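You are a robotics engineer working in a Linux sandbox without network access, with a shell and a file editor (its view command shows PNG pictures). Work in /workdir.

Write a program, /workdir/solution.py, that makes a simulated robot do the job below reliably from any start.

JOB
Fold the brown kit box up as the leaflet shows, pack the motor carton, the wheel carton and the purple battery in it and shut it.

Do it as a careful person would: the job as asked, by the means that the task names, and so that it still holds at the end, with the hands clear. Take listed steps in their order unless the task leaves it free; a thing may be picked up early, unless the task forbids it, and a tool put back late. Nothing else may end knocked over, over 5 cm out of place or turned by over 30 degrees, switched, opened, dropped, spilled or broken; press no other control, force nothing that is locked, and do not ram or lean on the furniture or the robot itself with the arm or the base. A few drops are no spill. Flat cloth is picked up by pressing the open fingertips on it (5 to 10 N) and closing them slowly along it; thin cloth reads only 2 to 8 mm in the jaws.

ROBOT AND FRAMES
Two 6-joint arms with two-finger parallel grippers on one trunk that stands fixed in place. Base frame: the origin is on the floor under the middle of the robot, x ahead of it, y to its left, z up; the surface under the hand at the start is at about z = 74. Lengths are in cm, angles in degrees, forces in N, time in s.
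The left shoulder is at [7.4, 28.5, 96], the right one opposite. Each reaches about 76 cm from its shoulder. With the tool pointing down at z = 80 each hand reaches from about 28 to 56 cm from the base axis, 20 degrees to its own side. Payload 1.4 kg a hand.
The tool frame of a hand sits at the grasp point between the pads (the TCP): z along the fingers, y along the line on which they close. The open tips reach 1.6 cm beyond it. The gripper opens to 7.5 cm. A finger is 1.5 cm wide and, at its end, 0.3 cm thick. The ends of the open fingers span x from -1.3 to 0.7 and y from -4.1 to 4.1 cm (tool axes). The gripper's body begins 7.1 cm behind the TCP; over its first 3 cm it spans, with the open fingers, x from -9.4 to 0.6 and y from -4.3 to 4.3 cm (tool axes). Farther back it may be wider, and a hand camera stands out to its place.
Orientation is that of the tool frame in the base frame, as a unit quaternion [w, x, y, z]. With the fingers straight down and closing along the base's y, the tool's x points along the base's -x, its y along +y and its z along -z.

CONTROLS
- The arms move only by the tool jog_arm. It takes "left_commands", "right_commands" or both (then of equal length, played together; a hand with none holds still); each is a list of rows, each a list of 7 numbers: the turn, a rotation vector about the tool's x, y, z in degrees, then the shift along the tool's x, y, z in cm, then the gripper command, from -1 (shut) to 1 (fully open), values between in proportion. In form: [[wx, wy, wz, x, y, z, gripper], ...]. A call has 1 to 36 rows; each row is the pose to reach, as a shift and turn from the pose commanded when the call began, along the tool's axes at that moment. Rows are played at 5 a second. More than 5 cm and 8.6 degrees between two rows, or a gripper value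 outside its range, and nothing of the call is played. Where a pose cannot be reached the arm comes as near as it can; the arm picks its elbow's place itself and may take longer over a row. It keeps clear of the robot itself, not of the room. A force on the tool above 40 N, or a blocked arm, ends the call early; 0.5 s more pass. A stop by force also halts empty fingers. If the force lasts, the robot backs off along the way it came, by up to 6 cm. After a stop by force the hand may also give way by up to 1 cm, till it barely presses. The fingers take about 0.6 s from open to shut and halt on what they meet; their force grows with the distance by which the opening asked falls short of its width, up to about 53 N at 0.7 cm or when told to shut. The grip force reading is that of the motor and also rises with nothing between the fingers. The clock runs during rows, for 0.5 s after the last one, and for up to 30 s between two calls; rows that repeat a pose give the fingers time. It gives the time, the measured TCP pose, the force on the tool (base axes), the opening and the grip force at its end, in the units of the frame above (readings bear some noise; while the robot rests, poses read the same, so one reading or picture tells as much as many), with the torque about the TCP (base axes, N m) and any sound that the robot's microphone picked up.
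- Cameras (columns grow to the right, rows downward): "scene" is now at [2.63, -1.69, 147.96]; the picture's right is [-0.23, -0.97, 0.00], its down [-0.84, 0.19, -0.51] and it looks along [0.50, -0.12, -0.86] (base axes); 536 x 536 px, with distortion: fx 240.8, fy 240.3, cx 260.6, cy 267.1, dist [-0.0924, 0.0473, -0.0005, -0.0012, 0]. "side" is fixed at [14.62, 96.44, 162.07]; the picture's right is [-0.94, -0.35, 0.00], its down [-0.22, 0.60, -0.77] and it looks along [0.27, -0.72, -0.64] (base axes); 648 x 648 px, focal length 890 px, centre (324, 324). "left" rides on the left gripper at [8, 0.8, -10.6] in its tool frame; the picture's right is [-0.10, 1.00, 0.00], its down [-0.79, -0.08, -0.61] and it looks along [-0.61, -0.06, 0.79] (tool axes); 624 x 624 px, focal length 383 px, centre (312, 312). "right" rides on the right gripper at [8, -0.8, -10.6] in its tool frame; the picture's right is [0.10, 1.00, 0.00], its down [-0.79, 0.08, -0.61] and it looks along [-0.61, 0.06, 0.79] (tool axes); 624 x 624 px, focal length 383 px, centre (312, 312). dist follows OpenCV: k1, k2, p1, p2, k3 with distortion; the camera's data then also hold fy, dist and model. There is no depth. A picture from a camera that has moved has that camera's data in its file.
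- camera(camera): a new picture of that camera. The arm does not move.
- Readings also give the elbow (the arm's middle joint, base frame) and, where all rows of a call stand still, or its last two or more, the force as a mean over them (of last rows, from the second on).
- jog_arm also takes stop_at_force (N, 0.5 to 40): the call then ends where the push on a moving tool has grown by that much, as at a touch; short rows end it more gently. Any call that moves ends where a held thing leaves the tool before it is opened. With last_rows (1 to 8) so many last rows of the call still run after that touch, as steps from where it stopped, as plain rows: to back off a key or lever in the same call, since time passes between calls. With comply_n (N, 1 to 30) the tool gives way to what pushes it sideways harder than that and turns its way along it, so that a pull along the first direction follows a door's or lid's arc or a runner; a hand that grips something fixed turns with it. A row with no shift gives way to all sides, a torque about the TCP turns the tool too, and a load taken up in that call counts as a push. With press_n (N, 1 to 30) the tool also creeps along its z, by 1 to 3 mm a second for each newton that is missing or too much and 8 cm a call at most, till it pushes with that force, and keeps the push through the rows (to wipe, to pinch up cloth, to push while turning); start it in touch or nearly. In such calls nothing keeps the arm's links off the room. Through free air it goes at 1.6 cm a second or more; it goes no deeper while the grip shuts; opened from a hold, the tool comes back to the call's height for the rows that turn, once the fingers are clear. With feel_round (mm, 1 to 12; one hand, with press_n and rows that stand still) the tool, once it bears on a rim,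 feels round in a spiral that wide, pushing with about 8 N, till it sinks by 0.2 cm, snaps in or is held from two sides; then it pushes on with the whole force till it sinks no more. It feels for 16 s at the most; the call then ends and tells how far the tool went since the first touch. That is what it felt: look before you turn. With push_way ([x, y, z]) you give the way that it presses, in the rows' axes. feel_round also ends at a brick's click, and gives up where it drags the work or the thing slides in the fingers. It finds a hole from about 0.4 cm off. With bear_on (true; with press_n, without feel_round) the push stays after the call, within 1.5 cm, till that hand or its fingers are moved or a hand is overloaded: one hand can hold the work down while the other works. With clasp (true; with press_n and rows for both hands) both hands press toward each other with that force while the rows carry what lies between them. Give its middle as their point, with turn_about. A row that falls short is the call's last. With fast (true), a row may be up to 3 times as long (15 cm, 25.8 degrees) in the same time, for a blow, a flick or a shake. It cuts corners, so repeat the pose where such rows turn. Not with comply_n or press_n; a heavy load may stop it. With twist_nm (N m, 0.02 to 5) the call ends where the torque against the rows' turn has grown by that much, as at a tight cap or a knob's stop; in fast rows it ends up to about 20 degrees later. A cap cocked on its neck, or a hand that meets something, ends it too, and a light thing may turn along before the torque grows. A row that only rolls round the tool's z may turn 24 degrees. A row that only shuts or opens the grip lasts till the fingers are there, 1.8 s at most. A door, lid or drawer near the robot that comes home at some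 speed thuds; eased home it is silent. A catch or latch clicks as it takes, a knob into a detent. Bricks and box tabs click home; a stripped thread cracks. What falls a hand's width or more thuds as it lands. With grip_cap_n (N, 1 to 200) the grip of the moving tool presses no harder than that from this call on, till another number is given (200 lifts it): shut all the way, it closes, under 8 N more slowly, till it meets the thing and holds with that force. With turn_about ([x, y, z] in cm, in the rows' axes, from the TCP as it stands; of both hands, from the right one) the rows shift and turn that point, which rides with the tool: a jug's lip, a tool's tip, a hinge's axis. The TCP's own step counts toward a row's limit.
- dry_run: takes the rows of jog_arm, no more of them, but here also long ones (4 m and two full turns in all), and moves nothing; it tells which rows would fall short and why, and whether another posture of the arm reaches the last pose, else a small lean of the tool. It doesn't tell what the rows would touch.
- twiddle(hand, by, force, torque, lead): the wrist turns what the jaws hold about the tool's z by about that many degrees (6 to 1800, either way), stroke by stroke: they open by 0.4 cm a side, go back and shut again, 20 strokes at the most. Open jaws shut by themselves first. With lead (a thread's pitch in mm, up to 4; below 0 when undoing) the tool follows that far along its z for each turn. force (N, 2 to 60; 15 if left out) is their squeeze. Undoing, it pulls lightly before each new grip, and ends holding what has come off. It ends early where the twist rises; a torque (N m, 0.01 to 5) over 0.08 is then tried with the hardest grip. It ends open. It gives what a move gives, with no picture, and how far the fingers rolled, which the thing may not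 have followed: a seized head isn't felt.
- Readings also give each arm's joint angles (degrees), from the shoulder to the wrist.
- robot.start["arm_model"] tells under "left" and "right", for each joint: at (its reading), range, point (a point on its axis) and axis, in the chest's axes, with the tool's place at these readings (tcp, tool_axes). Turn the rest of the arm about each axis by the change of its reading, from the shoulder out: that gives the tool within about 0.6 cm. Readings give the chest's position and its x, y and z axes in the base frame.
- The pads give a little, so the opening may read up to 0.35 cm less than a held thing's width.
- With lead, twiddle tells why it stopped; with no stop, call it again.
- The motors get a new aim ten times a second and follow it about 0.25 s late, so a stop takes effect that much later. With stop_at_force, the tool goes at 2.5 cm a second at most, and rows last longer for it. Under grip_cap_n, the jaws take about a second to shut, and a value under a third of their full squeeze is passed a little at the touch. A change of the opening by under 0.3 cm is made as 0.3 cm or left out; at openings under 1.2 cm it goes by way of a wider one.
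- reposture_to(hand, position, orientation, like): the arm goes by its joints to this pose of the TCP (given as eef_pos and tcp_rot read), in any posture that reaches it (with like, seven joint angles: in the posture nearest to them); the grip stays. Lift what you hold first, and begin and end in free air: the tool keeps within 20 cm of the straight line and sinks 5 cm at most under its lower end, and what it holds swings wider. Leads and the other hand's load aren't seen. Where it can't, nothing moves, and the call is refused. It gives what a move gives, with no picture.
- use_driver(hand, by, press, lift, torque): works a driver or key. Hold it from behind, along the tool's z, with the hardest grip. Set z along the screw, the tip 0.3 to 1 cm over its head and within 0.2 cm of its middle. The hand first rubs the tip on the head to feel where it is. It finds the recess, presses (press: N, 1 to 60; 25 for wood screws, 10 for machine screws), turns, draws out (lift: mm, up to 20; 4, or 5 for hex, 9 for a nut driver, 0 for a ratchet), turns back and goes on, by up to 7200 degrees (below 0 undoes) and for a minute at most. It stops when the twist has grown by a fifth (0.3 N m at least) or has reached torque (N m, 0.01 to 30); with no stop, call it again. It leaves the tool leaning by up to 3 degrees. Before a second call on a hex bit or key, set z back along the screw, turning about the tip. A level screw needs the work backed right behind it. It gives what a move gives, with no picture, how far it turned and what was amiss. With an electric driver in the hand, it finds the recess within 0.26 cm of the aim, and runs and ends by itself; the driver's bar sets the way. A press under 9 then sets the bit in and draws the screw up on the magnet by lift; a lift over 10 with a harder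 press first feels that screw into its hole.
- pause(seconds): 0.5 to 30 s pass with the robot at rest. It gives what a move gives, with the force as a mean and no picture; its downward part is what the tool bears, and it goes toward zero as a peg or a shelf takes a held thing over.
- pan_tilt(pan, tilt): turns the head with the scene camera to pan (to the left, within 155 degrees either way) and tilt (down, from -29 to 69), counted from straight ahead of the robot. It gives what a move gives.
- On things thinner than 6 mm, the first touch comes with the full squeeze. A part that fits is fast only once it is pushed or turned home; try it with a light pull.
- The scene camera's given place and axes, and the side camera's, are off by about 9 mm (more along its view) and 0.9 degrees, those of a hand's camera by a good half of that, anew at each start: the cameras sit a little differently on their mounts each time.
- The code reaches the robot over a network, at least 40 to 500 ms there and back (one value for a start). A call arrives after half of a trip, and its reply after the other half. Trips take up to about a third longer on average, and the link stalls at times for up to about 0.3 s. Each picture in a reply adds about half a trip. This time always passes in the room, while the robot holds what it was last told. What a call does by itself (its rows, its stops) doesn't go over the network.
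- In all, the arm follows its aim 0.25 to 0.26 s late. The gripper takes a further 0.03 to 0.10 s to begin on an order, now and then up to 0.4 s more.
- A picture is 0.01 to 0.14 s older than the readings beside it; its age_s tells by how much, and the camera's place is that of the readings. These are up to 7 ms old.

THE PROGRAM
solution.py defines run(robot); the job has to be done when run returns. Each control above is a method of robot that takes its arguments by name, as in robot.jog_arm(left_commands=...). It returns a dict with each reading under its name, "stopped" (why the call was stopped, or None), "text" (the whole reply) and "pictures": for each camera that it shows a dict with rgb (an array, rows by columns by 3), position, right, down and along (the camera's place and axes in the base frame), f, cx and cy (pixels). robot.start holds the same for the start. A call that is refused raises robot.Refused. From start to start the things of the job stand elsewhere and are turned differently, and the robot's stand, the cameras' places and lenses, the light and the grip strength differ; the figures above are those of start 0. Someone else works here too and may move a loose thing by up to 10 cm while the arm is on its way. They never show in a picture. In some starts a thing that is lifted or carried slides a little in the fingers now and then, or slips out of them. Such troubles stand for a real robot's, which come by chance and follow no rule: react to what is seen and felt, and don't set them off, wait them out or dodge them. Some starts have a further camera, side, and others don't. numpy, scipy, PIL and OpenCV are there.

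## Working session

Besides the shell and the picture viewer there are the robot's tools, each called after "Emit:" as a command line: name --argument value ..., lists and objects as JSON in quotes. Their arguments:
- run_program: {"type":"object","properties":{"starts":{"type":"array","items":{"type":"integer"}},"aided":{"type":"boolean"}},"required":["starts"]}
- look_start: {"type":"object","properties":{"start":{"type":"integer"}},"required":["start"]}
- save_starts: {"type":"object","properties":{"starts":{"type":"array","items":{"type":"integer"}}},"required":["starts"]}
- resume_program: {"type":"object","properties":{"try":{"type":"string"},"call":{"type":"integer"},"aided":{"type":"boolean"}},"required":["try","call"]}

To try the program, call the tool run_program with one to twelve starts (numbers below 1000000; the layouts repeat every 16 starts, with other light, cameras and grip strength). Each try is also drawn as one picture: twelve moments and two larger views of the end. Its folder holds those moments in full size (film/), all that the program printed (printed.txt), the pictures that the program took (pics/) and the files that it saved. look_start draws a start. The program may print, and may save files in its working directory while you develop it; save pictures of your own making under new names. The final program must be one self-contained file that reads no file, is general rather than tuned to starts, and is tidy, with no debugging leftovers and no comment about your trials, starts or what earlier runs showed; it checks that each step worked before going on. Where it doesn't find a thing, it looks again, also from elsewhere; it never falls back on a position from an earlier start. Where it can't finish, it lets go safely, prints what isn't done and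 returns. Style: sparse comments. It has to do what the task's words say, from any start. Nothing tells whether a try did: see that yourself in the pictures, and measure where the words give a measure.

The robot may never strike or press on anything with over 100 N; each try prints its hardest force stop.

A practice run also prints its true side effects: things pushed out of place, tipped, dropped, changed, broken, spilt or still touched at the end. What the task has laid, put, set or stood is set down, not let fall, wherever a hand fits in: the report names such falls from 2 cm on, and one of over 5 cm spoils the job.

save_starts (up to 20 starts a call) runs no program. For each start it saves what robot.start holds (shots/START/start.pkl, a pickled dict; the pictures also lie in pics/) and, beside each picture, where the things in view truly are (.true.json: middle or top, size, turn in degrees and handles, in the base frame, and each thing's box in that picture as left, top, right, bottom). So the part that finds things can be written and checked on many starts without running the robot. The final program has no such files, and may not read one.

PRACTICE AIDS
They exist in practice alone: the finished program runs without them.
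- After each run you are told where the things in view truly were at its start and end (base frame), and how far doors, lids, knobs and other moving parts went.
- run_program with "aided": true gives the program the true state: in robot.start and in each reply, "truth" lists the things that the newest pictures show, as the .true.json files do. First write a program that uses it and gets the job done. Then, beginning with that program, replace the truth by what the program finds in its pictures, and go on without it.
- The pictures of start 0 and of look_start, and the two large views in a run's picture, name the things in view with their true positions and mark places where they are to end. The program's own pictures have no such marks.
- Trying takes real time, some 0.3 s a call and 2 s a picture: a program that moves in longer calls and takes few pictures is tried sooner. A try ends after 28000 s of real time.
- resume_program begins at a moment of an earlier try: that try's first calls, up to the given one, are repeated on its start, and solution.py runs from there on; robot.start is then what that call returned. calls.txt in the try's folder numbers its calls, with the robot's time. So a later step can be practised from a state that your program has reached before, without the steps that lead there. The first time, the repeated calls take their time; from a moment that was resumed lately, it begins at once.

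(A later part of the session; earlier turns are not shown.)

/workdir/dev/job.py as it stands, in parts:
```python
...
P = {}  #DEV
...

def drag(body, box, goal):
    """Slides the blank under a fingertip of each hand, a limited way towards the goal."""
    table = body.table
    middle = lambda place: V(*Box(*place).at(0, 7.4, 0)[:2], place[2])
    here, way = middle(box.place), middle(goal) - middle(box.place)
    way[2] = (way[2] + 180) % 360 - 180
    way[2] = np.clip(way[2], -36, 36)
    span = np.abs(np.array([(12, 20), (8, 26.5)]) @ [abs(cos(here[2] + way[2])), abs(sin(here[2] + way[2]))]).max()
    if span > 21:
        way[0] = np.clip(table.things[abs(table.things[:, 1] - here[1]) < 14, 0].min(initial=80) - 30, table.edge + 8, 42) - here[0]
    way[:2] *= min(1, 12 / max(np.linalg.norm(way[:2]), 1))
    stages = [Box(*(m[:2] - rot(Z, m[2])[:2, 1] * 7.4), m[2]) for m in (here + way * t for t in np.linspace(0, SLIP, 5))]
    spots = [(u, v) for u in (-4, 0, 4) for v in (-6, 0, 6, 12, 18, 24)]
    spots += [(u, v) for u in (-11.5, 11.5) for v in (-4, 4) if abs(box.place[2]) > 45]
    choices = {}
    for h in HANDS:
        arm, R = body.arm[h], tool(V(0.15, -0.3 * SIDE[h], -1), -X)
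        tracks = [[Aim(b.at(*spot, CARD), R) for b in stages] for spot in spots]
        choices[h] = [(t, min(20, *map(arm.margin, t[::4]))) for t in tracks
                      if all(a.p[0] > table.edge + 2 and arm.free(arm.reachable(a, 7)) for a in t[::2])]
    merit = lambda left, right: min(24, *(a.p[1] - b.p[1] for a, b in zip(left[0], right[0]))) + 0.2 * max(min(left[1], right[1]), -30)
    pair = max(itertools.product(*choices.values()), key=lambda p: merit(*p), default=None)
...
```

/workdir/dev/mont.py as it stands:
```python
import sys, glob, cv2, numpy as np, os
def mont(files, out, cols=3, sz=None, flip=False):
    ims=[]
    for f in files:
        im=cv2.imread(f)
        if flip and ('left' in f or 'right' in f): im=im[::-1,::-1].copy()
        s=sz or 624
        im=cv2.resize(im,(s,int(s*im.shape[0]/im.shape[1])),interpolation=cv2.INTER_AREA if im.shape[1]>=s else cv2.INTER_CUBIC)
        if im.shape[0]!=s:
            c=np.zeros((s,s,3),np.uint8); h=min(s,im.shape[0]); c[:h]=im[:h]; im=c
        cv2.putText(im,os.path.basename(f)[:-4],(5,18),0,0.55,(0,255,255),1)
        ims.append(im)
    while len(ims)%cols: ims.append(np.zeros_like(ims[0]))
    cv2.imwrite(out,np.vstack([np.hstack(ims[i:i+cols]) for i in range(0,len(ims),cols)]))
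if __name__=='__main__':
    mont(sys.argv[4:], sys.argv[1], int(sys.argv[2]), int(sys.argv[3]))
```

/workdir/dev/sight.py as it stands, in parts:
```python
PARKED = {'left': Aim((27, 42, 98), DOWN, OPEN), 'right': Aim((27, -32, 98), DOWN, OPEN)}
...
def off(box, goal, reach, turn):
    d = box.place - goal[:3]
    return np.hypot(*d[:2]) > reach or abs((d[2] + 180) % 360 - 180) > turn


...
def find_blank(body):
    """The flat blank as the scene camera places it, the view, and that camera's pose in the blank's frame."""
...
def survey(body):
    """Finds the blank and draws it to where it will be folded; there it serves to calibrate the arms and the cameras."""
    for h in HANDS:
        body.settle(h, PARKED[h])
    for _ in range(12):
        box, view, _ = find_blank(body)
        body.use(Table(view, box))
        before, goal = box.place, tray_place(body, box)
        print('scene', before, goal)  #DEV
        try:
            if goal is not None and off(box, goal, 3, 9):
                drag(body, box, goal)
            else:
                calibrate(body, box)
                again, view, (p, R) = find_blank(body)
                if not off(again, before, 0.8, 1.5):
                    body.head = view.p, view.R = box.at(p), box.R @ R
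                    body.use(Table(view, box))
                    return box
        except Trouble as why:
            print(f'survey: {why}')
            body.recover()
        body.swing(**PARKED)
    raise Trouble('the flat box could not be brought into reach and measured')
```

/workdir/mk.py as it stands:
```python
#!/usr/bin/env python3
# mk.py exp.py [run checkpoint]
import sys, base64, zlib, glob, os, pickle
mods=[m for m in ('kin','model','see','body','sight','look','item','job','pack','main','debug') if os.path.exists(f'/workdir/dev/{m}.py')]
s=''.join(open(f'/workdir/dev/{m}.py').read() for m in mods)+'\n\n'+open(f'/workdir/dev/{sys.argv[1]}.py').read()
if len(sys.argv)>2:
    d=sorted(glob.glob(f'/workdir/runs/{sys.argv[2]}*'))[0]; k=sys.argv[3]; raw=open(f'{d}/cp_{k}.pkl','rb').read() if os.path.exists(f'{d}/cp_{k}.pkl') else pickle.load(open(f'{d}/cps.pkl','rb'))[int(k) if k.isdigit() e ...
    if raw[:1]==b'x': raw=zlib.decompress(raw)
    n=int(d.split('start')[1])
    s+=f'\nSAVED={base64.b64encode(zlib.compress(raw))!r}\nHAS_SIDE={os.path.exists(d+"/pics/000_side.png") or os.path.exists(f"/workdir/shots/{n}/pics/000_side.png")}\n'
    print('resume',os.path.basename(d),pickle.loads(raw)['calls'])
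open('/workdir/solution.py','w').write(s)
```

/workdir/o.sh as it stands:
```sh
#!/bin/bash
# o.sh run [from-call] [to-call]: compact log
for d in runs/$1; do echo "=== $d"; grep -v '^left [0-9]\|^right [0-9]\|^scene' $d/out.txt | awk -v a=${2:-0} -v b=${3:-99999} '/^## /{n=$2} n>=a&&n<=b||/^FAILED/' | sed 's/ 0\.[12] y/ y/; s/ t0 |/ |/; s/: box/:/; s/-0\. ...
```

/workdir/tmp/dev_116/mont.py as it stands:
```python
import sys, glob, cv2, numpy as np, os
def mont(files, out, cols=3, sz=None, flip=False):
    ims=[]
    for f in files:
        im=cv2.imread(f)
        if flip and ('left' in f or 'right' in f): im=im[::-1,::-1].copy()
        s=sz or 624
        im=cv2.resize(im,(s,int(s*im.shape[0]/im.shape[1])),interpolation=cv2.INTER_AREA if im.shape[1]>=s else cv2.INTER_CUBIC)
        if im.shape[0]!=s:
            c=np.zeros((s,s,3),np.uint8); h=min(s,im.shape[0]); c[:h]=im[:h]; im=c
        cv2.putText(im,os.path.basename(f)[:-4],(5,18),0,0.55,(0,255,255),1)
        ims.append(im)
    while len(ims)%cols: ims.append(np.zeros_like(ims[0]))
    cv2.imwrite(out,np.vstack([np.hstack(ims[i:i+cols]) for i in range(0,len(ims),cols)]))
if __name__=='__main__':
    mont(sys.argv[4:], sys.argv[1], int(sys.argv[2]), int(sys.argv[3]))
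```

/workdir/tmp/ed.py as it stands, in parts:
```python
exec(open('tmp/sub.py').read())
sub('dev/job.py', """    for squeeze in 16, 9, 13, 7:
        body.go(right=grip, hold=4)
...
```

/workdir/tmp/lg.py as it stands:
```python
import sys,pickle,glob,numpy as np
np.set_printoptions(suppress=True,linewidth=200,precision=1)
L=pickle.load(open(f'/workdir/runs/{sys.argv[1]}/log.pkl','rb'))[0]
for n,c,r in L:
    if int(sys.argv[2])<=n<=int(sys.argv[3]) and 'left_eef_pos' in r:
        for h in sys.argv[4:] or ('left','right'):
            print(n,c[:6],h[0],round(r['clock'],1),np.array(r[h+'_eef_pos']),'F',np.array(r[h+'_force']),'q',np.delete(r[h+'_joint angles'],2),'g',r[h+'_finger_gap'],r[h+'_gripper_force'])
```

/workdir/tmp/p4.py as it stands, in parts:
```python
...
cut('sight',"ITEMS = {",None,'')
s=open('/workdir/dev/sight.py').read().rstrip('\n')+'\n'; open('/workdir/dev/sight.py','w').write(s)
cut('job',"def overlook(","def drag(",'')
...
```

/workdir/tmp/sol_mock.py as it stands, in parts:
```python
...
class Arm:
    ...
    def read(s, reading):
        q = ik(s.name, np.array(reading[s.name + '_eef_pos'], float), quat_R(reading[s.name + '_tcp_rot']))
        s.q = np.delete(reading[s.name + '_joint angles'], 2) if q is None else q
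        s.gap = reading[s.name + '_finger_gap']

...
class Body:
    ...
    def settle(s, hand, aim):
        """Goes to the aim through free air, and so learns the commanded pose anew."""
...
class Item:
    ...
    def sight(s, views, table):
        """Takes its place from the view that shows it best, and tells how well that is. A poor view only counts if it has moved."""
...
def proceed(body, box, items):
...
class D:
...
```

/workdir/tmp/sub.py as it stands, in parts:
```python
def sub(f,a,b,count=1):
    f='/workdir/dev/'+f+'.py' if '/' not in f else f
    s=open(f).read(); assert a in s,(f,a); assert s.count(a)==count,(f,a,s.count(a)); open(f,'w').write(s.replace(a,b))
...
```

```bash
cd /workdir && head -30 runs/156_start111/out.txt | cut -c1-200; python3 dev/mont.py tmp/m.png 3 520 runs/156_start111/film/{00,01,02,03,04,06}_*.png
```

```text
scene [ 44.53   7.81 147.77] [38.5 12.   0. ]
[6 16s] dragged: box 0.8 -1.4 0.1 y4 t0 |  | l 12.5,-6.1,0.2 e 0.5,-0.1,-0.1 F -1,0,-7 g 0.0/44 | r -2.0,17.1,1.0 e -0.7,-0.2,0.7 F 3,-1,-13 g 0.0/45
scene [ 49.41  16.07 115.06] [38.5 12.   0. ]
[11 34s] dragged: box 1.2 -0.8 0.2 y7 t0 |  | l 12.3,3.4,0.2 e 0.2,0.3,-0.1 F -0,-0,-7 g 0.0/39 | r -11.0,3.8,1.1 e -0.2,-1.4,0.8 F 2,1,-12 g 0.0/45
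scene [50.26 17.71 85.25] [38.5 12.   0. ]
[16 52s] dragged: box 6.4 0.1 0.1 y28 t0 |  | l 4.2,12.2,0.2 e -0.3,0.6,-0.1 F 0,-1,-8 g 0.0/45 | r -9.7,0.6,1.1 e 2.0,-4.5,0.8 F -0,6,-10 g 0.0/41
scene [51.74 18.29 76.77] [38.5 12.   0. ]
[21 70s] dragged: box 9.8 1.3 0.2 y31 t0 |  | l 3.8,18.2,0.1 e -0.8,0.7,-0.2 F 1,-1,-7 g 0.0/41 | r -9.2,1.3,1.1 e 2.9,-3.8,0.8 F -2,6,-9 g 0.0/40
scene [53.38 19.96 71.92] [38.5 12.   0. ]
[26 90s] dragged: box 12.9 1.9 0.2 y31 t0 |  | l 4.4,23.7,0.1 e -0.4,0.4,-0.2 F 0,-0,-6 g 0.0/45 | r -9.0,1.7,1.1 e 3.5,-3.2,0.8 F -3,5,-10 g 0.0/45
scene [55.76 21.27 66.01] [38.5 12.   0. ]
[33 113s] dragged: box 15.1 3.2 0.2 y37 t0 |  | l 3.4,23.9,0.2 e -0.5,0.4,-0.1 F 0,-1,-8 g 0.0/41 | r -10.5,-5.4,1.1 e 3.8,-2.5,0.8 F -3,5,-10 g 0.0/45
scene [53.82 21.99 66.73] [38.5 12.   0. ]
   !! 38 stopped in row 16 (right hand): the force on the tool passed its limit at 40 N (the readings are from after the stop); the commanded pose is now the measured one
survey: stopped in row 16 (right hand): the force on the tool passed its limit at 40 N (the readings are from after the stop); the commanded pose is now the measured one
scene [53.72 22.06 66.5 ] [38.5 12.   0. ]
[46 152s] dragged: box 15.2 3.1 0.2 y36 t0 |  | l 3.5,23.5,0.1 e -0.6,0.3,-0.2 F 0,-0,-7 g 0.0/42 | r -10.4,-5.4,1.0 e 3.6,-2.2,0.7 F -3,4,-9 g 0.0/42
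scene [53.91 22.1  66.59] [38.5 12.   0. ]
[52 173s] dragged: box 15.6 3.2 0.2 y37 t0 |  | l 3.6,23.5,0.1 e -0.5,0.3,-0.2 F 0,-0,-7 g 0.0/44 | r -10.2,-5.4,1.1 e 3.8,-2.3,0.8 F -3,5,-9 g 0.0/45
scene [54.09 22.38 67.05] [38.5 12.   0. ]
[58 194s] dragged: box 15.4 3.1 0.2 y36 t0 |  | l 3.7,23.4,0.2 e -0.3,0.2,-0.1 F 0,-0,-7 g 0.0/44 | r -10.4,-5.4,1.0 e 3.7,-2.3,0.7 F -3,5,-10 g 0.0/42
scene [54.04 22.27 66.91] [38.5 12.   0. ]
[64 216s] dragged: box 15.4 3.1 0.2 y36 t0 |  | l 3.7,23.5,0.1 e -0.3,0.2,-0.2 F 0,-0,-7 g 0.0/40 | r -10.3,-5.4,1.0 e 3.8,-2.3,0.7 F -3,5,-9 g 0.0/45
scene [54.07 22.27 66.91] [38.5 12.   0. ]
[70 237s] dragged: box 15.5 3.1 0.2 y36 t0 |  | l 3.8,23.4,0.1 e -0.2,0.1,-0.2 F 0,-0,-6 g 0.0/41 | r -10.2,-5.5,1.1 e 3.8,-2.3,0.8 F -3,5,-9 g 0.0/44
FAILED the flat box could not be brought into reach and measured ['begin:2095', 'survey:892']
peak MB 126 cpu 18
```

View /workdir/tmp/m.png

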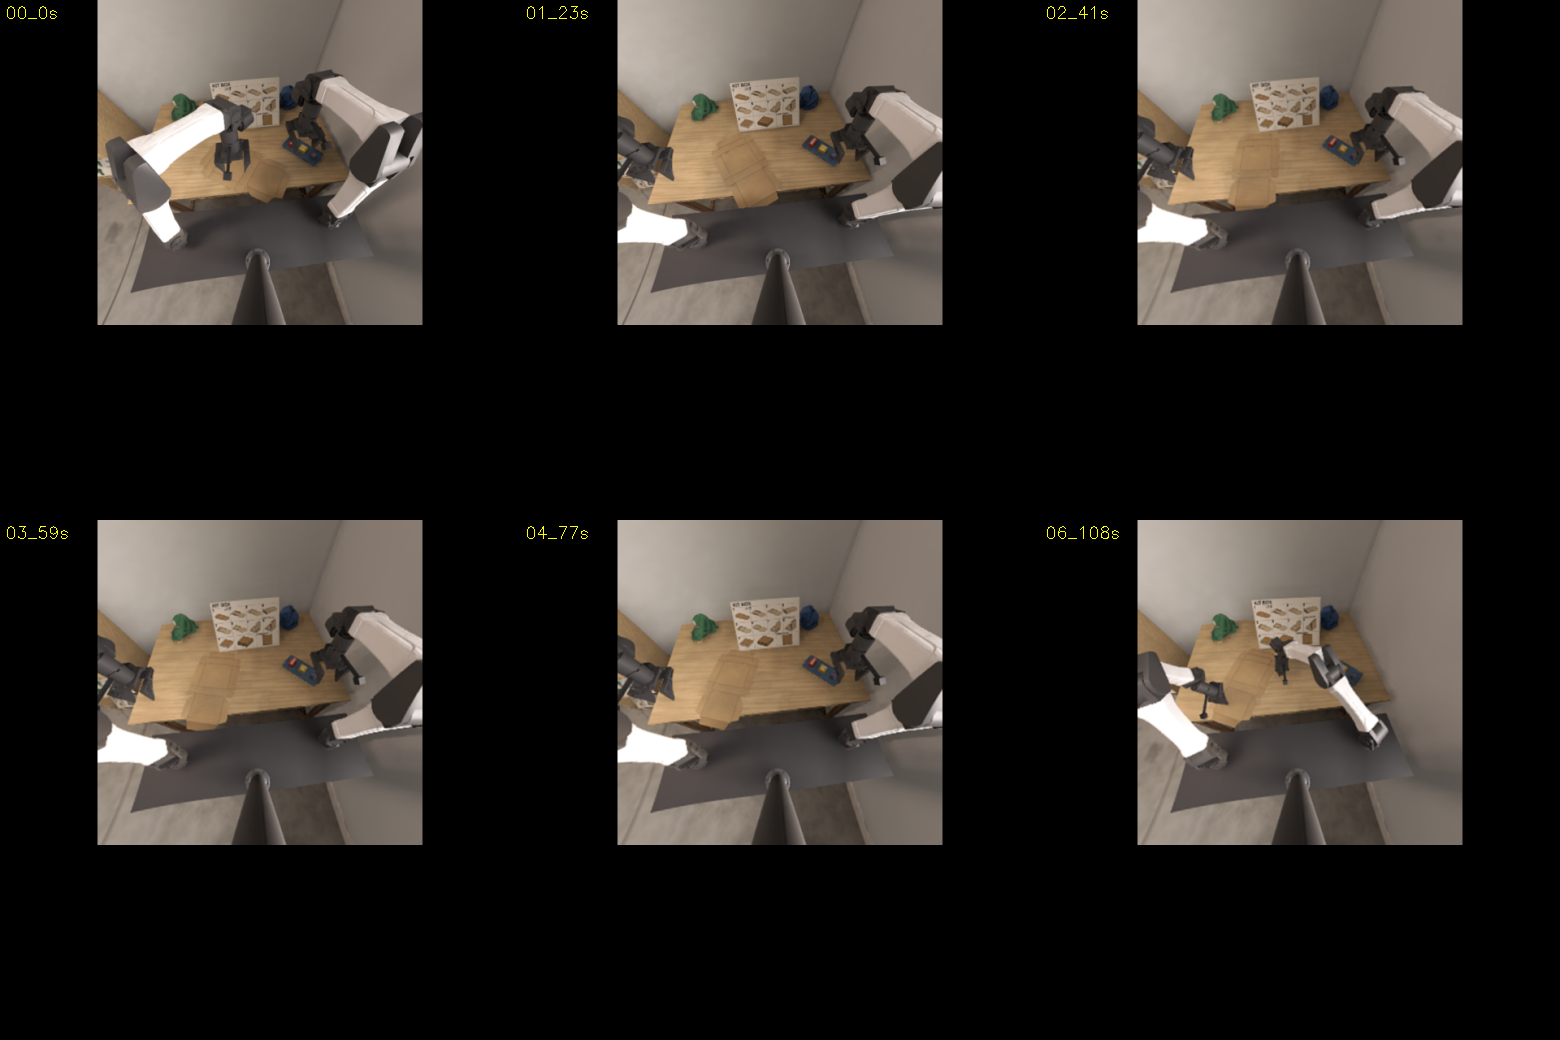

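```bash
cd /workdir && cat > tmp/p1.py <<'EOF'
exec(open('tmp/sub.py').read())
sub('dev/job.py', "def drag(body, box, goal):", "def drag(body, box, goal, widest=9):")
sub('dev/job.py', "for u in (-11.5, 11.5) for v in (-4, 4)", "for u in (-widest, widest) for v in (-4, 4)")
sub('dev/sight.py', """        body.settle(h, PARKED[h])
    for _ in range(12):
        box, view, _ = find_blank(body)
""", """        body.settle(h, PARKED[h])
    box, misses = None, 0
    for _ in range(14):
        expected = box
        box, view, _ = find_blank(body)
        misses += expected is not None and off(box, expected.place, 6, 18)
""")
sub('dev/sight.py', "                drag(body, box, goal)\n", "                drag(body, box, goal, max(9 - 1.5 * misses, 6))\n")
EOF
python3 tmp/p1.py; cat > dev/e74.py <<'EOF'
P.update(aided=1, stop=('start far',))
def exp(body, box):
    proceed(body, box, D.items)
EOF
./mk.py e74; ./o.sh 156_start104 25 125 | cut -c1-200 | head -60
```

```text
=== runs/156_start104
## 35 start far side
[37 109s] landed: 0 0 y0 |  | l 13.9,11.3,0.2 e -0.4,0.1,0.2 F 1,-0,-4 g 5.0/0
[38 114s] ear: 0 0 y0 | RBE 15 | l 12.7,10.3,3.6 e -0.6,0.1,-0.4 F 1,-0,-0 g 5.0/0
   !! 39 stopped in row 6 (left hand): the force on the tool passed its limit at 40 N (the readings are from after the stop)
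start far side: stopped in row 6 (left hand): the force on the tool passed its limit at 40 N (the readings are from after the stop)
[50 127s] look q 1.40 at [32.8 12.2  2.5] moved [ 0.5 -0.2  0.2] RBE 8
## 50 start far side
[52 136s] landed: -0.5 0.1 y-0 | RBE 12 | l 13.4,11.3,0.1 e -0.9,0.1,0.1 F 2,-1,-5 g 5.0/0
[53 141s] ear: -0.5 0.1 y-0 | RBE 24 | l 12.9,10.3,3.5 e -0.3,0.1,-0.5 F 0,-0,0 g 5.0/0
[54 143s] again: -0.5 0.1 y-0 | RBE 23 | l 13.3,11.4,0.1 e -1.0,0.1,0.1 F 2,-1,-4 g 5.0/0
[55 149s] start: -0.5 0.1 y-0 | RS 19 RBE 37 | l 12.1,10.5,4.4 e -0.7,0.1,0.1 F 1,-0,1 g 5.0/0
[64 159s] look q 1.41 at [32.8 12.2  2.5] moved [ 0. -0. -0.] WT -7(TRUE -0) RS 19 RBE 34
## 64 raise side right
[67 176s] sweep: -0.5 0.3 y-0 | RS 80 RBE 37 | l 9.8,2.5,4.1 e 0.9,-0,0.5 F -0,-1,-2 g 2.4/1
[77 187s] look q 1.42 at [32.7 12.4  2.6] moved [-0.1  0.2  0.1] WT -8(TRUE -0) RS 48 RBE 35
## 77 bend side right
[83 203s] pinched: -1.0 0 y-0 | RS 86 RBE 37 | l 8.2,2.5,2.1 e -1.0,-0,-0.4 F 1,0,-1 g 0.2/58
[84 208s] over 150: 3.3 -0.4 y-0 | RS 146 RFE -16 RBE -16 | l 10.9,2.4,1.7 e -0.3,0.1,0.4 F 4,-0,-7 g 0.3/58
[85 239s] held: 3.4 -0.4 y-0 | RS 150 RFE -38 RBE -40 | l 10.8,2.4,1.6 e -0.3,0.1,0.3 F 4,0,-8 g 0.2/58
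[95 252s] look q 1.45 at [33.2 12.5  2.7] moved [0.5 0.1 0.1] WT -8(TRUE 1) RS 88 RFE -20
## 95 tow [36.  12.5  0. ]
[101 268s] pinched: -0.4 0.1 y-0 | RS 88 RFE -20 RBE -5 | l 8.8,2.4,2.3 e -0.4,-0.1,-0.2 F -0,1,-0 g 0.2/55
[111 279s] look q 1.38 at [36.3 12.3  0.1] moved [ 0.3 -0.2  0.1] WT -9(TRUE 1) RS 87 RFE -20
## 111 start near side
[117 294s] pinched: -0.1 0 y0 | RS 90 RFE -20 RBE -5 | l 9.0,7.8,2.5 e -0.1,-0.1,0 F -0,0,-1 g 0.2/46
[120 304s] tilted: -5.8 -0.2 9.3 y-6 t67 | BW 19 LID 7 LS 62 RS 49 RBE -4 | l -2.8,7.3,19.8 e 1.0,-0.6,0.3 F -2,1,1 g 0.2/47 | r -11.2,-2.9,0.9 e -0.3,0.1,0.6 F 1,0,-17 g 0/41
[123 312s] down: -0.1 -0.3 y-1 | BW 3 LS 28 RS 90 | l 9.2,7.7,2.5 e 0,-0.2,0.1 F -0,0,0 g 0.2/46 | r -12.8,-6.1,5.1 e 0.1,-0.1,-0.2 F -1,-0,1 g 0/41
[132 321s] look q 1.48 at [36.7 12.  -0.1] moved [ 0.4 -0.3 -0.2] FW 6 WT -9(TRUE 1) LS 29 RS 89 RFE -20
```

Emit:
run_program --starts '[111,127,143]' --aided true

```text
start 111: the program ran to its end; ended at 198 s after 64 calls; force stops 0; side effects: none; picture: runs/157_start111/film.png
truly, at the start (base frame, cm): brown kit box middle [44.2, 9.1, 74.1], turned 148.0 degrees; motor carton middle [54.3, -29.5, 75.9], turned -44.0 degrees; brown kit box inside top [44.1, 8.9, 74.3], turned 148.0 degrees; wheel carton middle [48.9, -34.6, 75.6], turned -44.0 degrees; purple battery middle [43.5, -39.8, 75.2], turned -49.0 degrees; brown kit box right back ear middle [28.6, 5.8, 74.1], turned to 0.0 degrees (shut 90.0, open 0.0); brown kit box right lid wing middle [23.6, -3.9, 74.1], turned to 0.0 degrees (shut 90.0, open 0.0); brown kit box right side middle [34.4, 15.2, 74.1], turned to 0.0 degrees (shut 90.0, open 0.0); brown kit box back wall middle [38.3, -0.3, 74.1], turned to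 -0.0 degrees (shut 90.0, open 0.0); brown kit box lid flap middle [27.4, -17.8, 74.1], turned to 0.0 degrees (shut 90.0, open 0.0); brown kit box lid middle [32.7, -9.3, 74.1], turned to -0.0 degrees (shut 90.0, open 0.0); brown kit box left lid wing middle [41.5, -15.1, 74.1], turned to 0.0 degrees (shut 90.0, open 0.0); brown kit box right front ear middle [40.4, 24.7, 74.1], turned to -0.0 degrees (shut 90.0, open 0.0); blue parts tray middle [48.9, -34.6, 74.6], turned -46.0 degrees; brown kit box left back ear middle [48.2, -6.4, 74.1], turned to 0.0 degrees (shut 90.0, open 0.0); brown kit box front wall middle [50.1, 18.5, 74.1], turned to -0.0 degrees (shut 90.0, open 0.0)
truly, at the end (base frame, cm): brown kit box middle [40.7, 13.1, 74.2], turned 4.0 degrees; motor carton middle [54.3, -29.5, 75.9], turned -44.0 degrees; brown kit box inside top [40.7, 13.3, 74.3], turned 4.0 degrees; wheel carton middle [48.9, -34.6, 75.6], turned -44.0 degrees; purple battery middle [43.5, -39.8, 75.2], turned -49.0 degrees; brown kit box left lid wing middle [28.5, 34.3, 74.2], turned to 0.4 degrees (shut 90.0, open 0.0); brown kit box lid flap middle [38.4, 44.8, 74.2], turned to 0.6 degrees (shut 90.0, open 0.0); brown kit box lid middle [39.1, 34.7, 74.1], turned to 0.1 degrees (shut 90.0, open 0.0); brown kit box left back ear middle [28.4, 23.3, 74.2], turned to 0.6 degrees (shut 90.0, open 0.0); blue parts tray middle [48.9, -34.6, 74.6], turned -46.0 degrees; brown kit box back wall middle [39.9, 24.2, 74.2], turned to -0.2 degrees (shut 90.0, open 0.0); brown kit box right lid wing middle [49.6, 35.8, 74.2], turned to 0.3 degrees (shut 90.0, open 0.0); brown kit box right back ear middle [51.4, 25.0, 74.2], turned to 0.3 degrees (shut 90.0, open 0.0); brown kit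 box left side middle [29.1, 12.3, 74.2], turned to 0.2 degrees (shut 90.0, open 0.0); brown kit box inner wall middle [41.9, -3.3, 74.2], turned to 0.0 degrees (shut 90.0, open 0.0); brown kit box left front ear middle [30.0, 1.1, 74.2], turned to 0.4 degrees (shut 90.0, open 0.0)
truly, parts that move: brown kit box right back ear turns from 90 (shut) to 0 (open) degrees: 0 at the start, 0 to 0.3 on the way, 0.3 at the end; brown kit box right lid wing turns from 90 (shut) to 0 (open) degrees: 0 at the start, 0 to 0.3 on the way, 0.3 at the end; brown kit box right side turns from 90 (shut) to 0 (open) degrees: 0 at the start, 0 to 0.3 on the way, 0.3 at the end; brown kit box back wall turns from 90 (shut) to 0 (open) degrees: -0 at the start, -0.2 to 0.1 on the way, -0.2 at the end; brown kit box lid flap turns from 90 (shut) to 0 (open) degrees: 0 at the start, 0 to 0.6 on the way, 0.6 at the end; brown kit box lid turns from 90 (shut) to 0 (open) degrees: -0 at the start, -0.1 to 0.2 on the way, 0.1 at the end; brown kit box left lid wing turns from 90 (shut) to 0 (open) degrees: 0 at the start, 0 to 0.4 on the way, 0.4 at the end; brown kit box right front ear turns from 90 (shut) to 0 (open) degrees: -0 at the start, -0 to 0.1 on the way, 0.1 at the end

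start 127: the program ran to its end; ended at 189 s after 60 calls; force stops 0; side effects: none; picture: runs/157_start127/film.png
truly, at the start (base frame, cm): brown kit box middle [44.2, 9.1, 74.1], turned 148.0 degrees; motor carton middle [54.3, -29.5, 75.9], turned -44.0 degrees; brown kit box inside top [44.1, 8.9, 74.3], turned 148.0 degrees; wheel carton middle [48.9, -34.6, 75.6], turned -44.0 degrees; purple battery middle [43.5, -39.8, 75.2], turned -49.0 degrees; brown kit box right back ear middle [28.6, 5.8, 74.1], turned to 0.0 degrees (shut 90.0, open 0.0); brown kit box lid flap middle [27.4, -17.8, 74.1], turned to 0.0 degrees (shut 90.0, open 0.0); brown kit box right lid wing middle [23.6, -3.9, 74.1], turned to 0.0 degrees (shut 90.0, open 0.0); brown kit box right side middle [34.4, 15.2, 74.1], turned to 0.0 degrees (shut 90.0, open 0.0); brown kit box back wall middle [38.3, -0.3, 74.1], turned to -0.0 degrees (shut 90.0, open 0.0); brown kit box left lid wing middle [41.5, -15.1, 74.1], turned to 0.0 degrees (shut 90.0, open 0.0); brown kit box lid middle [32.7, -9.3, 74.1], turned to -0.0 degrees (shut 90.0, open 0.0); blue parts tray middle [48.9, -34.6, 74.6], turned -46.0 degrees; brown kit box right front ear middle [40.4, 24.7, 74.1], turned to -0.0 degrees (shut 90.0, open 0.0); brown kit box left back ear middle [48.2, -6.4, 74.1], turned to 0.0 degrees (shut 90.0, open 0.0); brown kit box front wall middle [50.1, 18.5, 74.1], turned to -0.0 degrees (shut 90.0, open 0.0)
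truly, at the end (base frame, cm): brown kit box middle [40.0, 13.0, 74.1], turned 5.0 degrees; motor carton middle [54.3, -29.5, 75.9], turned -44.0 degrees; brown kit box inside top [40.0, 13.2, 74.3], turned 5.0 degrees; wheel carton middle [48.9, -34.6, 75.6], turned -44.0 degrees; purple battery middle [43.5, -39.8, 75.2], turned -49.0 degrees; brown kit box left lid wing middle [27.7, 34.0, 74.2], turned to 0.4 degrees (shut 90.0, open 0.0); brown kit box lid flap middle [37.5, 44.7, 74.2], turned to 0.1 degrees (shut 90.0, open 0.0); brown kit box lid middle [38.3, 34.6, 74.1], turned to -0.0 degrees (shut 90.0, open 0.0); brown kit box left back ear middle [27.6, 23.1, 74.2], turned to 0.5 degrees (shut 90.0, open 0.0); blue parts tray middle [48.9, -34.6, 74.6], turned -46.0 degrees; brown kit box back wall middle [39.1, 24.1, 74.1], turned to -0.0 degrees (shut 90.0, open 0.0); brown kit box right lid wing middle [48.8, 35.8, 74.2], turned to 0.3 degrees (shut 90.0, open 0.0); brown kit box right back ear middle [50.6, 24.9, 74.2], turned to 0.2 degrees (shut 90.0, open 0.0); brown kit box left side middle [28.5, 12.1, 74.2], turned to 0.2 degrees (shut 90.0, open 0.0); brown kit box inner wall middle [41.4, -3.4, 74.2], turned to 0.0 degrees (shut 90.0, open 0.0); brown kit box left front ear middle [29.4, 0.9, 74.2], turned to 0.5 degrees (shut 90.0, open 0.0)
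truly, parts that move: brown kit box right back ear turns from 90 (shut) to 0 (open) degrees: 0 at the start, 0 to 0.2 on the way, 0.2 at the end; brown kit box lid flap turns from 90 (shut) to 0 (open) degrees: 0 at the start, 0 to 0.1 on the way, 0.1 at the end; brown kit box right lid wing turns from 90 (shut) to 0 (open) degrees: 0 at the start, 0 to 0.3 on the way, 0.3 at the end; brown kit box right side turns from 90 (shut) to 0 (open) degrees: 0 at the start, 0 to 0.2 on the way, 0.2 at the end; brown kit box back wall turns from 90 (shut) to 0 (open) degrees: -0 at the start, -0 to 0.1 on the way, -0 at the end; brown kit box left lid wing turns from 90 (shut) to 0 (open) degrees: 0 at the start, 0 to 0.4 on the way, 0.4 at the end; brown kit box lid turns from 90 (shut) to 0 (open) degrees: -0 at the start, -0.2 to -0 on the way, -0 at the end; brown kit box right front ear turns from 90 (shut) to 0 (open) degrees: -0 at the start, -0 to 0.3 on the way, 0.1 at the end

start 143: the program ran to its end; ended at 188 s after 66 calls; force stops 0; side effects: none; picture: runs/157_start143/film.png
truly, at the start (base frame, cm): brown kit box middle [44.2, 9.1, 74.1], turned 148.0 degrees; motor carton middle [54.3, -29.5, 75.9], turned -44.0 degrees; brown kit box inside top [44.1, 8.9, 74.3], turned 148.0 degrees; wheel carton middle [48.9, -34.6, 75.6], turned -44.0 degrees; purple battery middle [43.5, -39.8, 75.2], turned -49.0 degrees; brown kit box right back ear middle [28.6, 5.8, 74.1], turned to 0.0 degrees (shut 90.0, open 0.0); brown kit box lid flap middle [27.4, -17.8, 74.1], turned to 0.0 degrees (shut 90.0, open 0.0); brown kit box right lid wing middle [23.6, -3.9, 74.1], turned to 0.0 degrees (shut 90.0, open 0.0); brown kit box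 right side middle [34.4, 15.2, 74.1], turned to 0.0 degrees (shut 90.0, open 0.0); brown kit box left lid wing middle [41.5, -15.1, 74.1], turned to 0.0 degrees (shut 90.0, open 0.0); brown kit box back wall middle [38.3, -0.3, 74.1], turned to -0.0 degrees (shut 90.0, open 0.0); brown kit box lid middle [32.7, -9.3, 74.1], turned to -0.0 degrees (shut 90.0, open 0.0); blue parts tray middle [48.9, -34.6, 74.6], turned -46.0 degrees; brown kit box right front ear middle [40.4, 24.7, 74.1], turned to -0.0 degrees (shut 90.0, open 0.0); brown kit box left back ear middle [48.2, -6.4, 74.1], turned to 0.0 degrees (shut 90.0, open 0.0); brown kit box front wall middle [50.1, 18.5, 74.1], turned to -0.0 degrees (shut 90.0, open 0.0)
truly, at the end (base frame, cm): brown kit box middle [40.0, 12.4, 74.2], turned 5.0 degrees; motor carton middle [54.3, -29.5, 75.9], turned -44.0 degrees; brown kit box inside top [40.0, 12.5, 74.3], turned 5.0 degrees; wheel carton middle [48.9, -34.6, 75.6], turned -44.0 degrees; purple battery middle [43.5, -39.8, 75.2], turned -49.0 degrees; brown kit box lid flap middle [37.1, 44.0, 74.2], turned to 0.1 degrees (shut 90.0, open 0.0); brown kit box left lid wing middle [27.5, 33.3, 74.2], turned to 0.5 degrees (shut 90.0, open 0.0); brown kit box lid middle [38.1, 33.9, 74.1], turned to 0.0 degrees (shut 90.0, open 0.0); brown kit box left back ear middle [27.5, 22.3, 74.2], turned to 0.6 degrees (shut 90.0, open 0.0); blue parts tray middle [48.9, -34.6, 74.6], turned -46.0 degrees; brown kit box right lid wing middle [48.5, 35.2, 74.2], turned to 0.4 degrees (shut 90.0, open 0.0); brown kit box back wall middle [39.0, 23.4, 74.2], turned to -0.0 degrees (shut 90.0, open 0.0); brown kit box right back ear middle [50.5, 24.4, 74.2], turned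 to 0.5 degrees (shut 90.0, open 0.0); brown kit box inner wall middle [41.5, -4.1, 74.2], turned to -0.0 degrees (shut 90.0, open 0.0); brown kit box left side middle [28.5, 11.3, 74.2], turned to 0.3 degrees (shut 90.0, open 0.0); brown kit box left front ear middle [29.5, 0.1, 74.2], turned to 0.3 degrees (shut 90.0, open 0.0)
truly, parts that move: brown kit box right back ear turns from 90 (shut) to 0 (open) degrees: 0 at the start, 0 to 0.5 on the way, 0.5 at the end; brown kit box lid flap turns from 90 (shut) to 0 (open) degrees: 0 at the start, 0 to 0.1 on the way, 0.1 at the end; brown kit box right lid wing turns from 90 (shut) to 0 (open) degrees: 0 at the start, 0 to 0.4 on the way, 0.4 at the end; brown kit box right side turns from 90 (shut) to 0 (open) degrees: 0 at the start, 0 to 0.3 on the way, 0.3 at the end; brown kit box left lid wing turns from 90 (shut) to 0 (open) degrees: 0 at the start, 0 to 0.5 on the way, 0.5 at the end; brown kit box back wall turns from 90 (shut) to 0 (open) degrees: -0 at the start, -0 to -0 on the way, -0 at the end; brown kit box lid turns from 90 (shut) to 0 (open) degrees: -0 at the start, -0.1 to -0 on the way, 0 at the end; brown kit box right front ear turns from 90 (shut) to 0 (open) degrees: -0 at the start, -0 to 0.1 on the way, 0.1 at the end
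```

```bash
cd /workdir && grep -c . runs/157*/out.txt; grep scene runs/157_start111/out.txt | cut -c1-60; python3 tmp/lg.py 156_start104 37 40 left | cut -c1-220; ./o.sh 156_start105 55 90 | cut -c1-200; python3 tmp/lg.py 156_start105 66 70 left | cut -c1-220; for r in 100 103; do grep -B8 -A6 "not in the fingers" runs/156_start$r/out.txt | cut -c1-170; done
```

```text
runs/157_start111/out.txt:30
runs/157_start127/out.txt:29
runs/157_start143/out.txt:30
scene [ 44.53   7.82 147.83] [38.5 12.   0. ]
scene [ 48.58  15.98 117.02] [38.5 12.   0. ]
scene [49.86 18.27 92.6 ] [38.5 12.   0. ]
scene [50.07 15.34 70.25] [38.5 12.   0. ]
scene [48.8  14.4  46.73] [38.5 12.   0. ]
scene [43.29 11.86 16.73] [38.5 12.   0. ]
scene [40.96 11.77  3.51] None
37 jog_ar l 109.4 [45.6 24.3 76.2] F [4.4 0.7 2.1] q [  1.1  43.   98.2  38.6  58.5 -85. ] g 5.0 0.0
38 jog_ar l 114.2 [44.6 23.1 79.8] F [ 1.7  0.5 -3.2] q [  2.9  39.   95.5  47.5  58.7 -82.2] g 5.0 0.0
39 jog_ar l 116.4 [45.5 24.2 76.2] F [-2.6 -0.5  0.5] q [  1.1  43.7  96.7  40.8  58.4 -84.9] g 5.0 0.1
40 jog_ar l 118.2 [45.5 27.1 80.3] F [ 0.7 -0.1 -3.3] q [ -3.1  40.   92.5  51.7  58.3 -89. ] g 6.51 0.0
=== runs/156_start105
## 62 bend side right
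[68 186s] pinched: -2.1 0.2 y-1 | RS 79 RBE 37 | l 7.6,2.5,3.0 e -1.6,0,0.5 F 2,0,-5 g 0.4/9
   !! 69 stopped in row 14 (left hand): the force on the tool passed its limit at 40 N (the readings are from after the stop)
bend side right: stopped in row 14 (left hand): the force on the tool passed its limit at 40 N (the readings are from after the stop)
[79 198s] look q 1.39 at [32.8 15.2  2.4] moved [-5.1 -0.4 -2.6] RS 62 RBE 17
[86 207s] look q 1.37 at [32.8 15.2  2.3] moved [ 0.1 -0.  -0.1] RS 62 RBE 16
## 86 drag [38.5 15.5  0. ]
[88 224s] dragged: 0.2 0.8 y-0 | RS 63 RBE 18 | l 5.8,24.6,0.5 e 0.8,0.6,0.2 F -1,-1,-9 g 0/46 | r 5.3,-5.9,0.6 e 0.5,0.1,0.3 F -0,0,-8 g 0/42
[97 234s] look q 1.33 at [38.8 16.1 -0.6] moved [ 0.3  0.6 -0.6] WT -6(TRUE 1) RS 62 RBE 17
66 jog_ar l 183.2 [47.1 19.2 76.3] F [1.3 0.9 1.3] q [ 16.6  51.6  79.8  50.4  81.2 -66.7] g 4.9 0.1
67 jog_ar l 184.8 [44.7 19.2 78.2] F [2.  0.5 0. ] q [ 17.5  46.   85.9  51.2  80.9 -65.6] g 1.12 3.7
68 jog_ar l 185.6 [44.1 19.2 78.6] F [ 0.2 -0.9  3.8] q [ 17.5  45.4  85.8  52.8  80.5 -65.5] g 0.43 8.6
69 jog_ar l 189.1 [42.8 18.9 77. ] F [-0.3 -1.2 -2.8] q [ 26.9  27.9 134.5 -13.8 100.  -63.1] g 0.22 60.6
70 jog_ar l 190.9 [40.1 18.9 82.4] F [ 4.1 -1.4 -1.8] q [ 28.8  12.9 138.   -2.  100.1 -61.8] g 1.73 0.1
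[437 1129s] set: box -0.3 -0.0 0.1 y-0 t0 | BW 34 FLAP 74 LBE 91 RBE 91 | r -4.0,2.8,1.5 e -0.6,-0.4,0.0 F 0,0,-2 g 4.2/26
[445 1138s] look q 1.54 at [39.9  9.5 -0.7] moved [ 0.1 -0.   0. ] BW 34 FLAP 77 LBE 89 LLW 96 RBE 88 RLW 93
     sight motor carton 0.98 [43.8 10.8] 87  err [0.6 0.7] -2 z [74.3, 77.3] t 0
     sight wheel carton 0.99 [36.  12.6] 3  err [ 0.1 -0.2] 4 z [74.3, 76.7] t 0
## 445 pack purple battery
     sight purple battery 0.77 [ 31.1 -15.3] 68  err [ 0.7 -0.6] 0 z [74.4, 76.1] t 0
[449 1154s] gripped 2.6: box -0.4 0.0 0.1 y-0 t0 | BW 34 LID 3 FLAP 74 LBE 91 LLW 95 RLW 94 | r -8.8,-25.2,1.2 e -0.4,-0.2,-0.3 F -1,-1,4 g 0.0/24
[449 1154s] set: box -0.4 0.0 0.1 y-0 t0 | BW 34 LID 3 FLAP 74 LBE 91 LLW 95 RLW 94 | r -8.8,-25.2,1.2 e -0.4,-0.2,-0.3 F -1,-1,4 g 0.0/24
pack purple battery: the purple battery is not in the fingers
[458 1164s] look q 1.56 at [39.8  9.6 -0.8] moved [-0.1  0.1 -0. ] BW 34 FLAP 78 LBE 89 LLW 96 RBE 88 RLW 93
     sight motor carton 0.98 [43.8 10.8] 87  err [0.6 0.7] -3 z [74.3, 77.3] t 0
     sight wheel carton 0.99 [36.1 12.6] 4  err [ 0.2 -0.2] 5 z [74.3, 76.7] t 0
## 458 pack purple battery
     sight purple battery 0.72 [ 36.7 -16.6] 76  err [ 0.6 -0.4] 0 z [74.4, 76.1] t 0
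[462 1179s] gripped 2.6: box -0.3 -0.0 0.1 y-0 t0 | BW 34 LID 3 FLAP 74 LBE 91 LLW 95 RLW 94 | r -2.9,-26.4,1.2 e -0.2,-0.2,-0.2 F -0,0,1 g 2.5/26
[380 975s] set: box -0.1 0.1 0.1 y-1 t0 | BW 35 FLAP 74 LBE 90 RBE 90 | r 3.3,0.4,1.6 e -0.5,-0.4,0.1 F 0,0,-2 g 3.2/28
[388 984s] look q 1.72 at [39.3  9.6 -0.2] moved [ 0. -0.  0.] BW 34 FLAP 78 LBE 90 LLW 95 RBE 90 RLW 94
     sight motor carton 0.98 [42.8  9.5] 91  err [ 0.2 -0.5] 2 z [74.3, 77.3] t 0
## 388 pack wheel carton
     sight wheel carton 0.96 [ 43.3 -32.9] 56  err [-0.1 -0.1] 2 z [74.4, 76.8] t 0
     sight wheel carton 0.94 [ 43.4 -33.2] 55  err [ 0.  -0.4] 1 z [74.4, 76.8] t 0
[395 1004s] gripped 4.4: box -0.1 0.1 0.1 y-1 t0 | BW 35 LID 3 FLAP 74 LBE 90 LLW 94 RBE 90 RLW 95 | r 4.2,-42.9,1.3 e -0.1,-0.2,-0.1 F 0,0,-1 g 0.0/0
[395 1004s] set: box -0.1 0.1 0.1 y-1 t0 | BW 35 LID 3 FLAP 74 LBE 90 LLW 94 RBE 90 RLW 95 | r 4.2,-42.9,1.3 e -0.1,-0.2,-0.1 F 0,0,-1 g 0.0/0
pack wheel carton: the wheel carton is not in the fingers
[404 1012s] look q 1.71 at [39.3  9.6 -0.3] moved [ 0.  0. -0.] BW 35 FLAP 78 LBE 90 LLW 95 RBE 90 RLW 94
     sight motor carton 0.98 [42.8  9.4] 90  err [ 0.2 -0.5] 1 z [74.3, 77.3] t 0
## 404 pack wheel carton
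     sight wheel carton 0.96 [ 45.3 -30.7] 58  err [-0.2 -0.2] 1 z [74.4, 76.8] t 0
     sight wheel carton 0.94 [ 45.5 -31. ] 57  err [-0.  -0.5] 1 z [74.4, 76.8] t 0
[411 1034s] gripped 4.4: box -0.1 0.1 0.1 y-1 t0 | BW 35 LID 3 FLAP 74 LBE 90 LLW 94 RBE 90 RLW 95 | r 6.2,-40.8,1.4 e -0.1,-0.3,-0.0 F 1,1,-2 g 4.3/27
```

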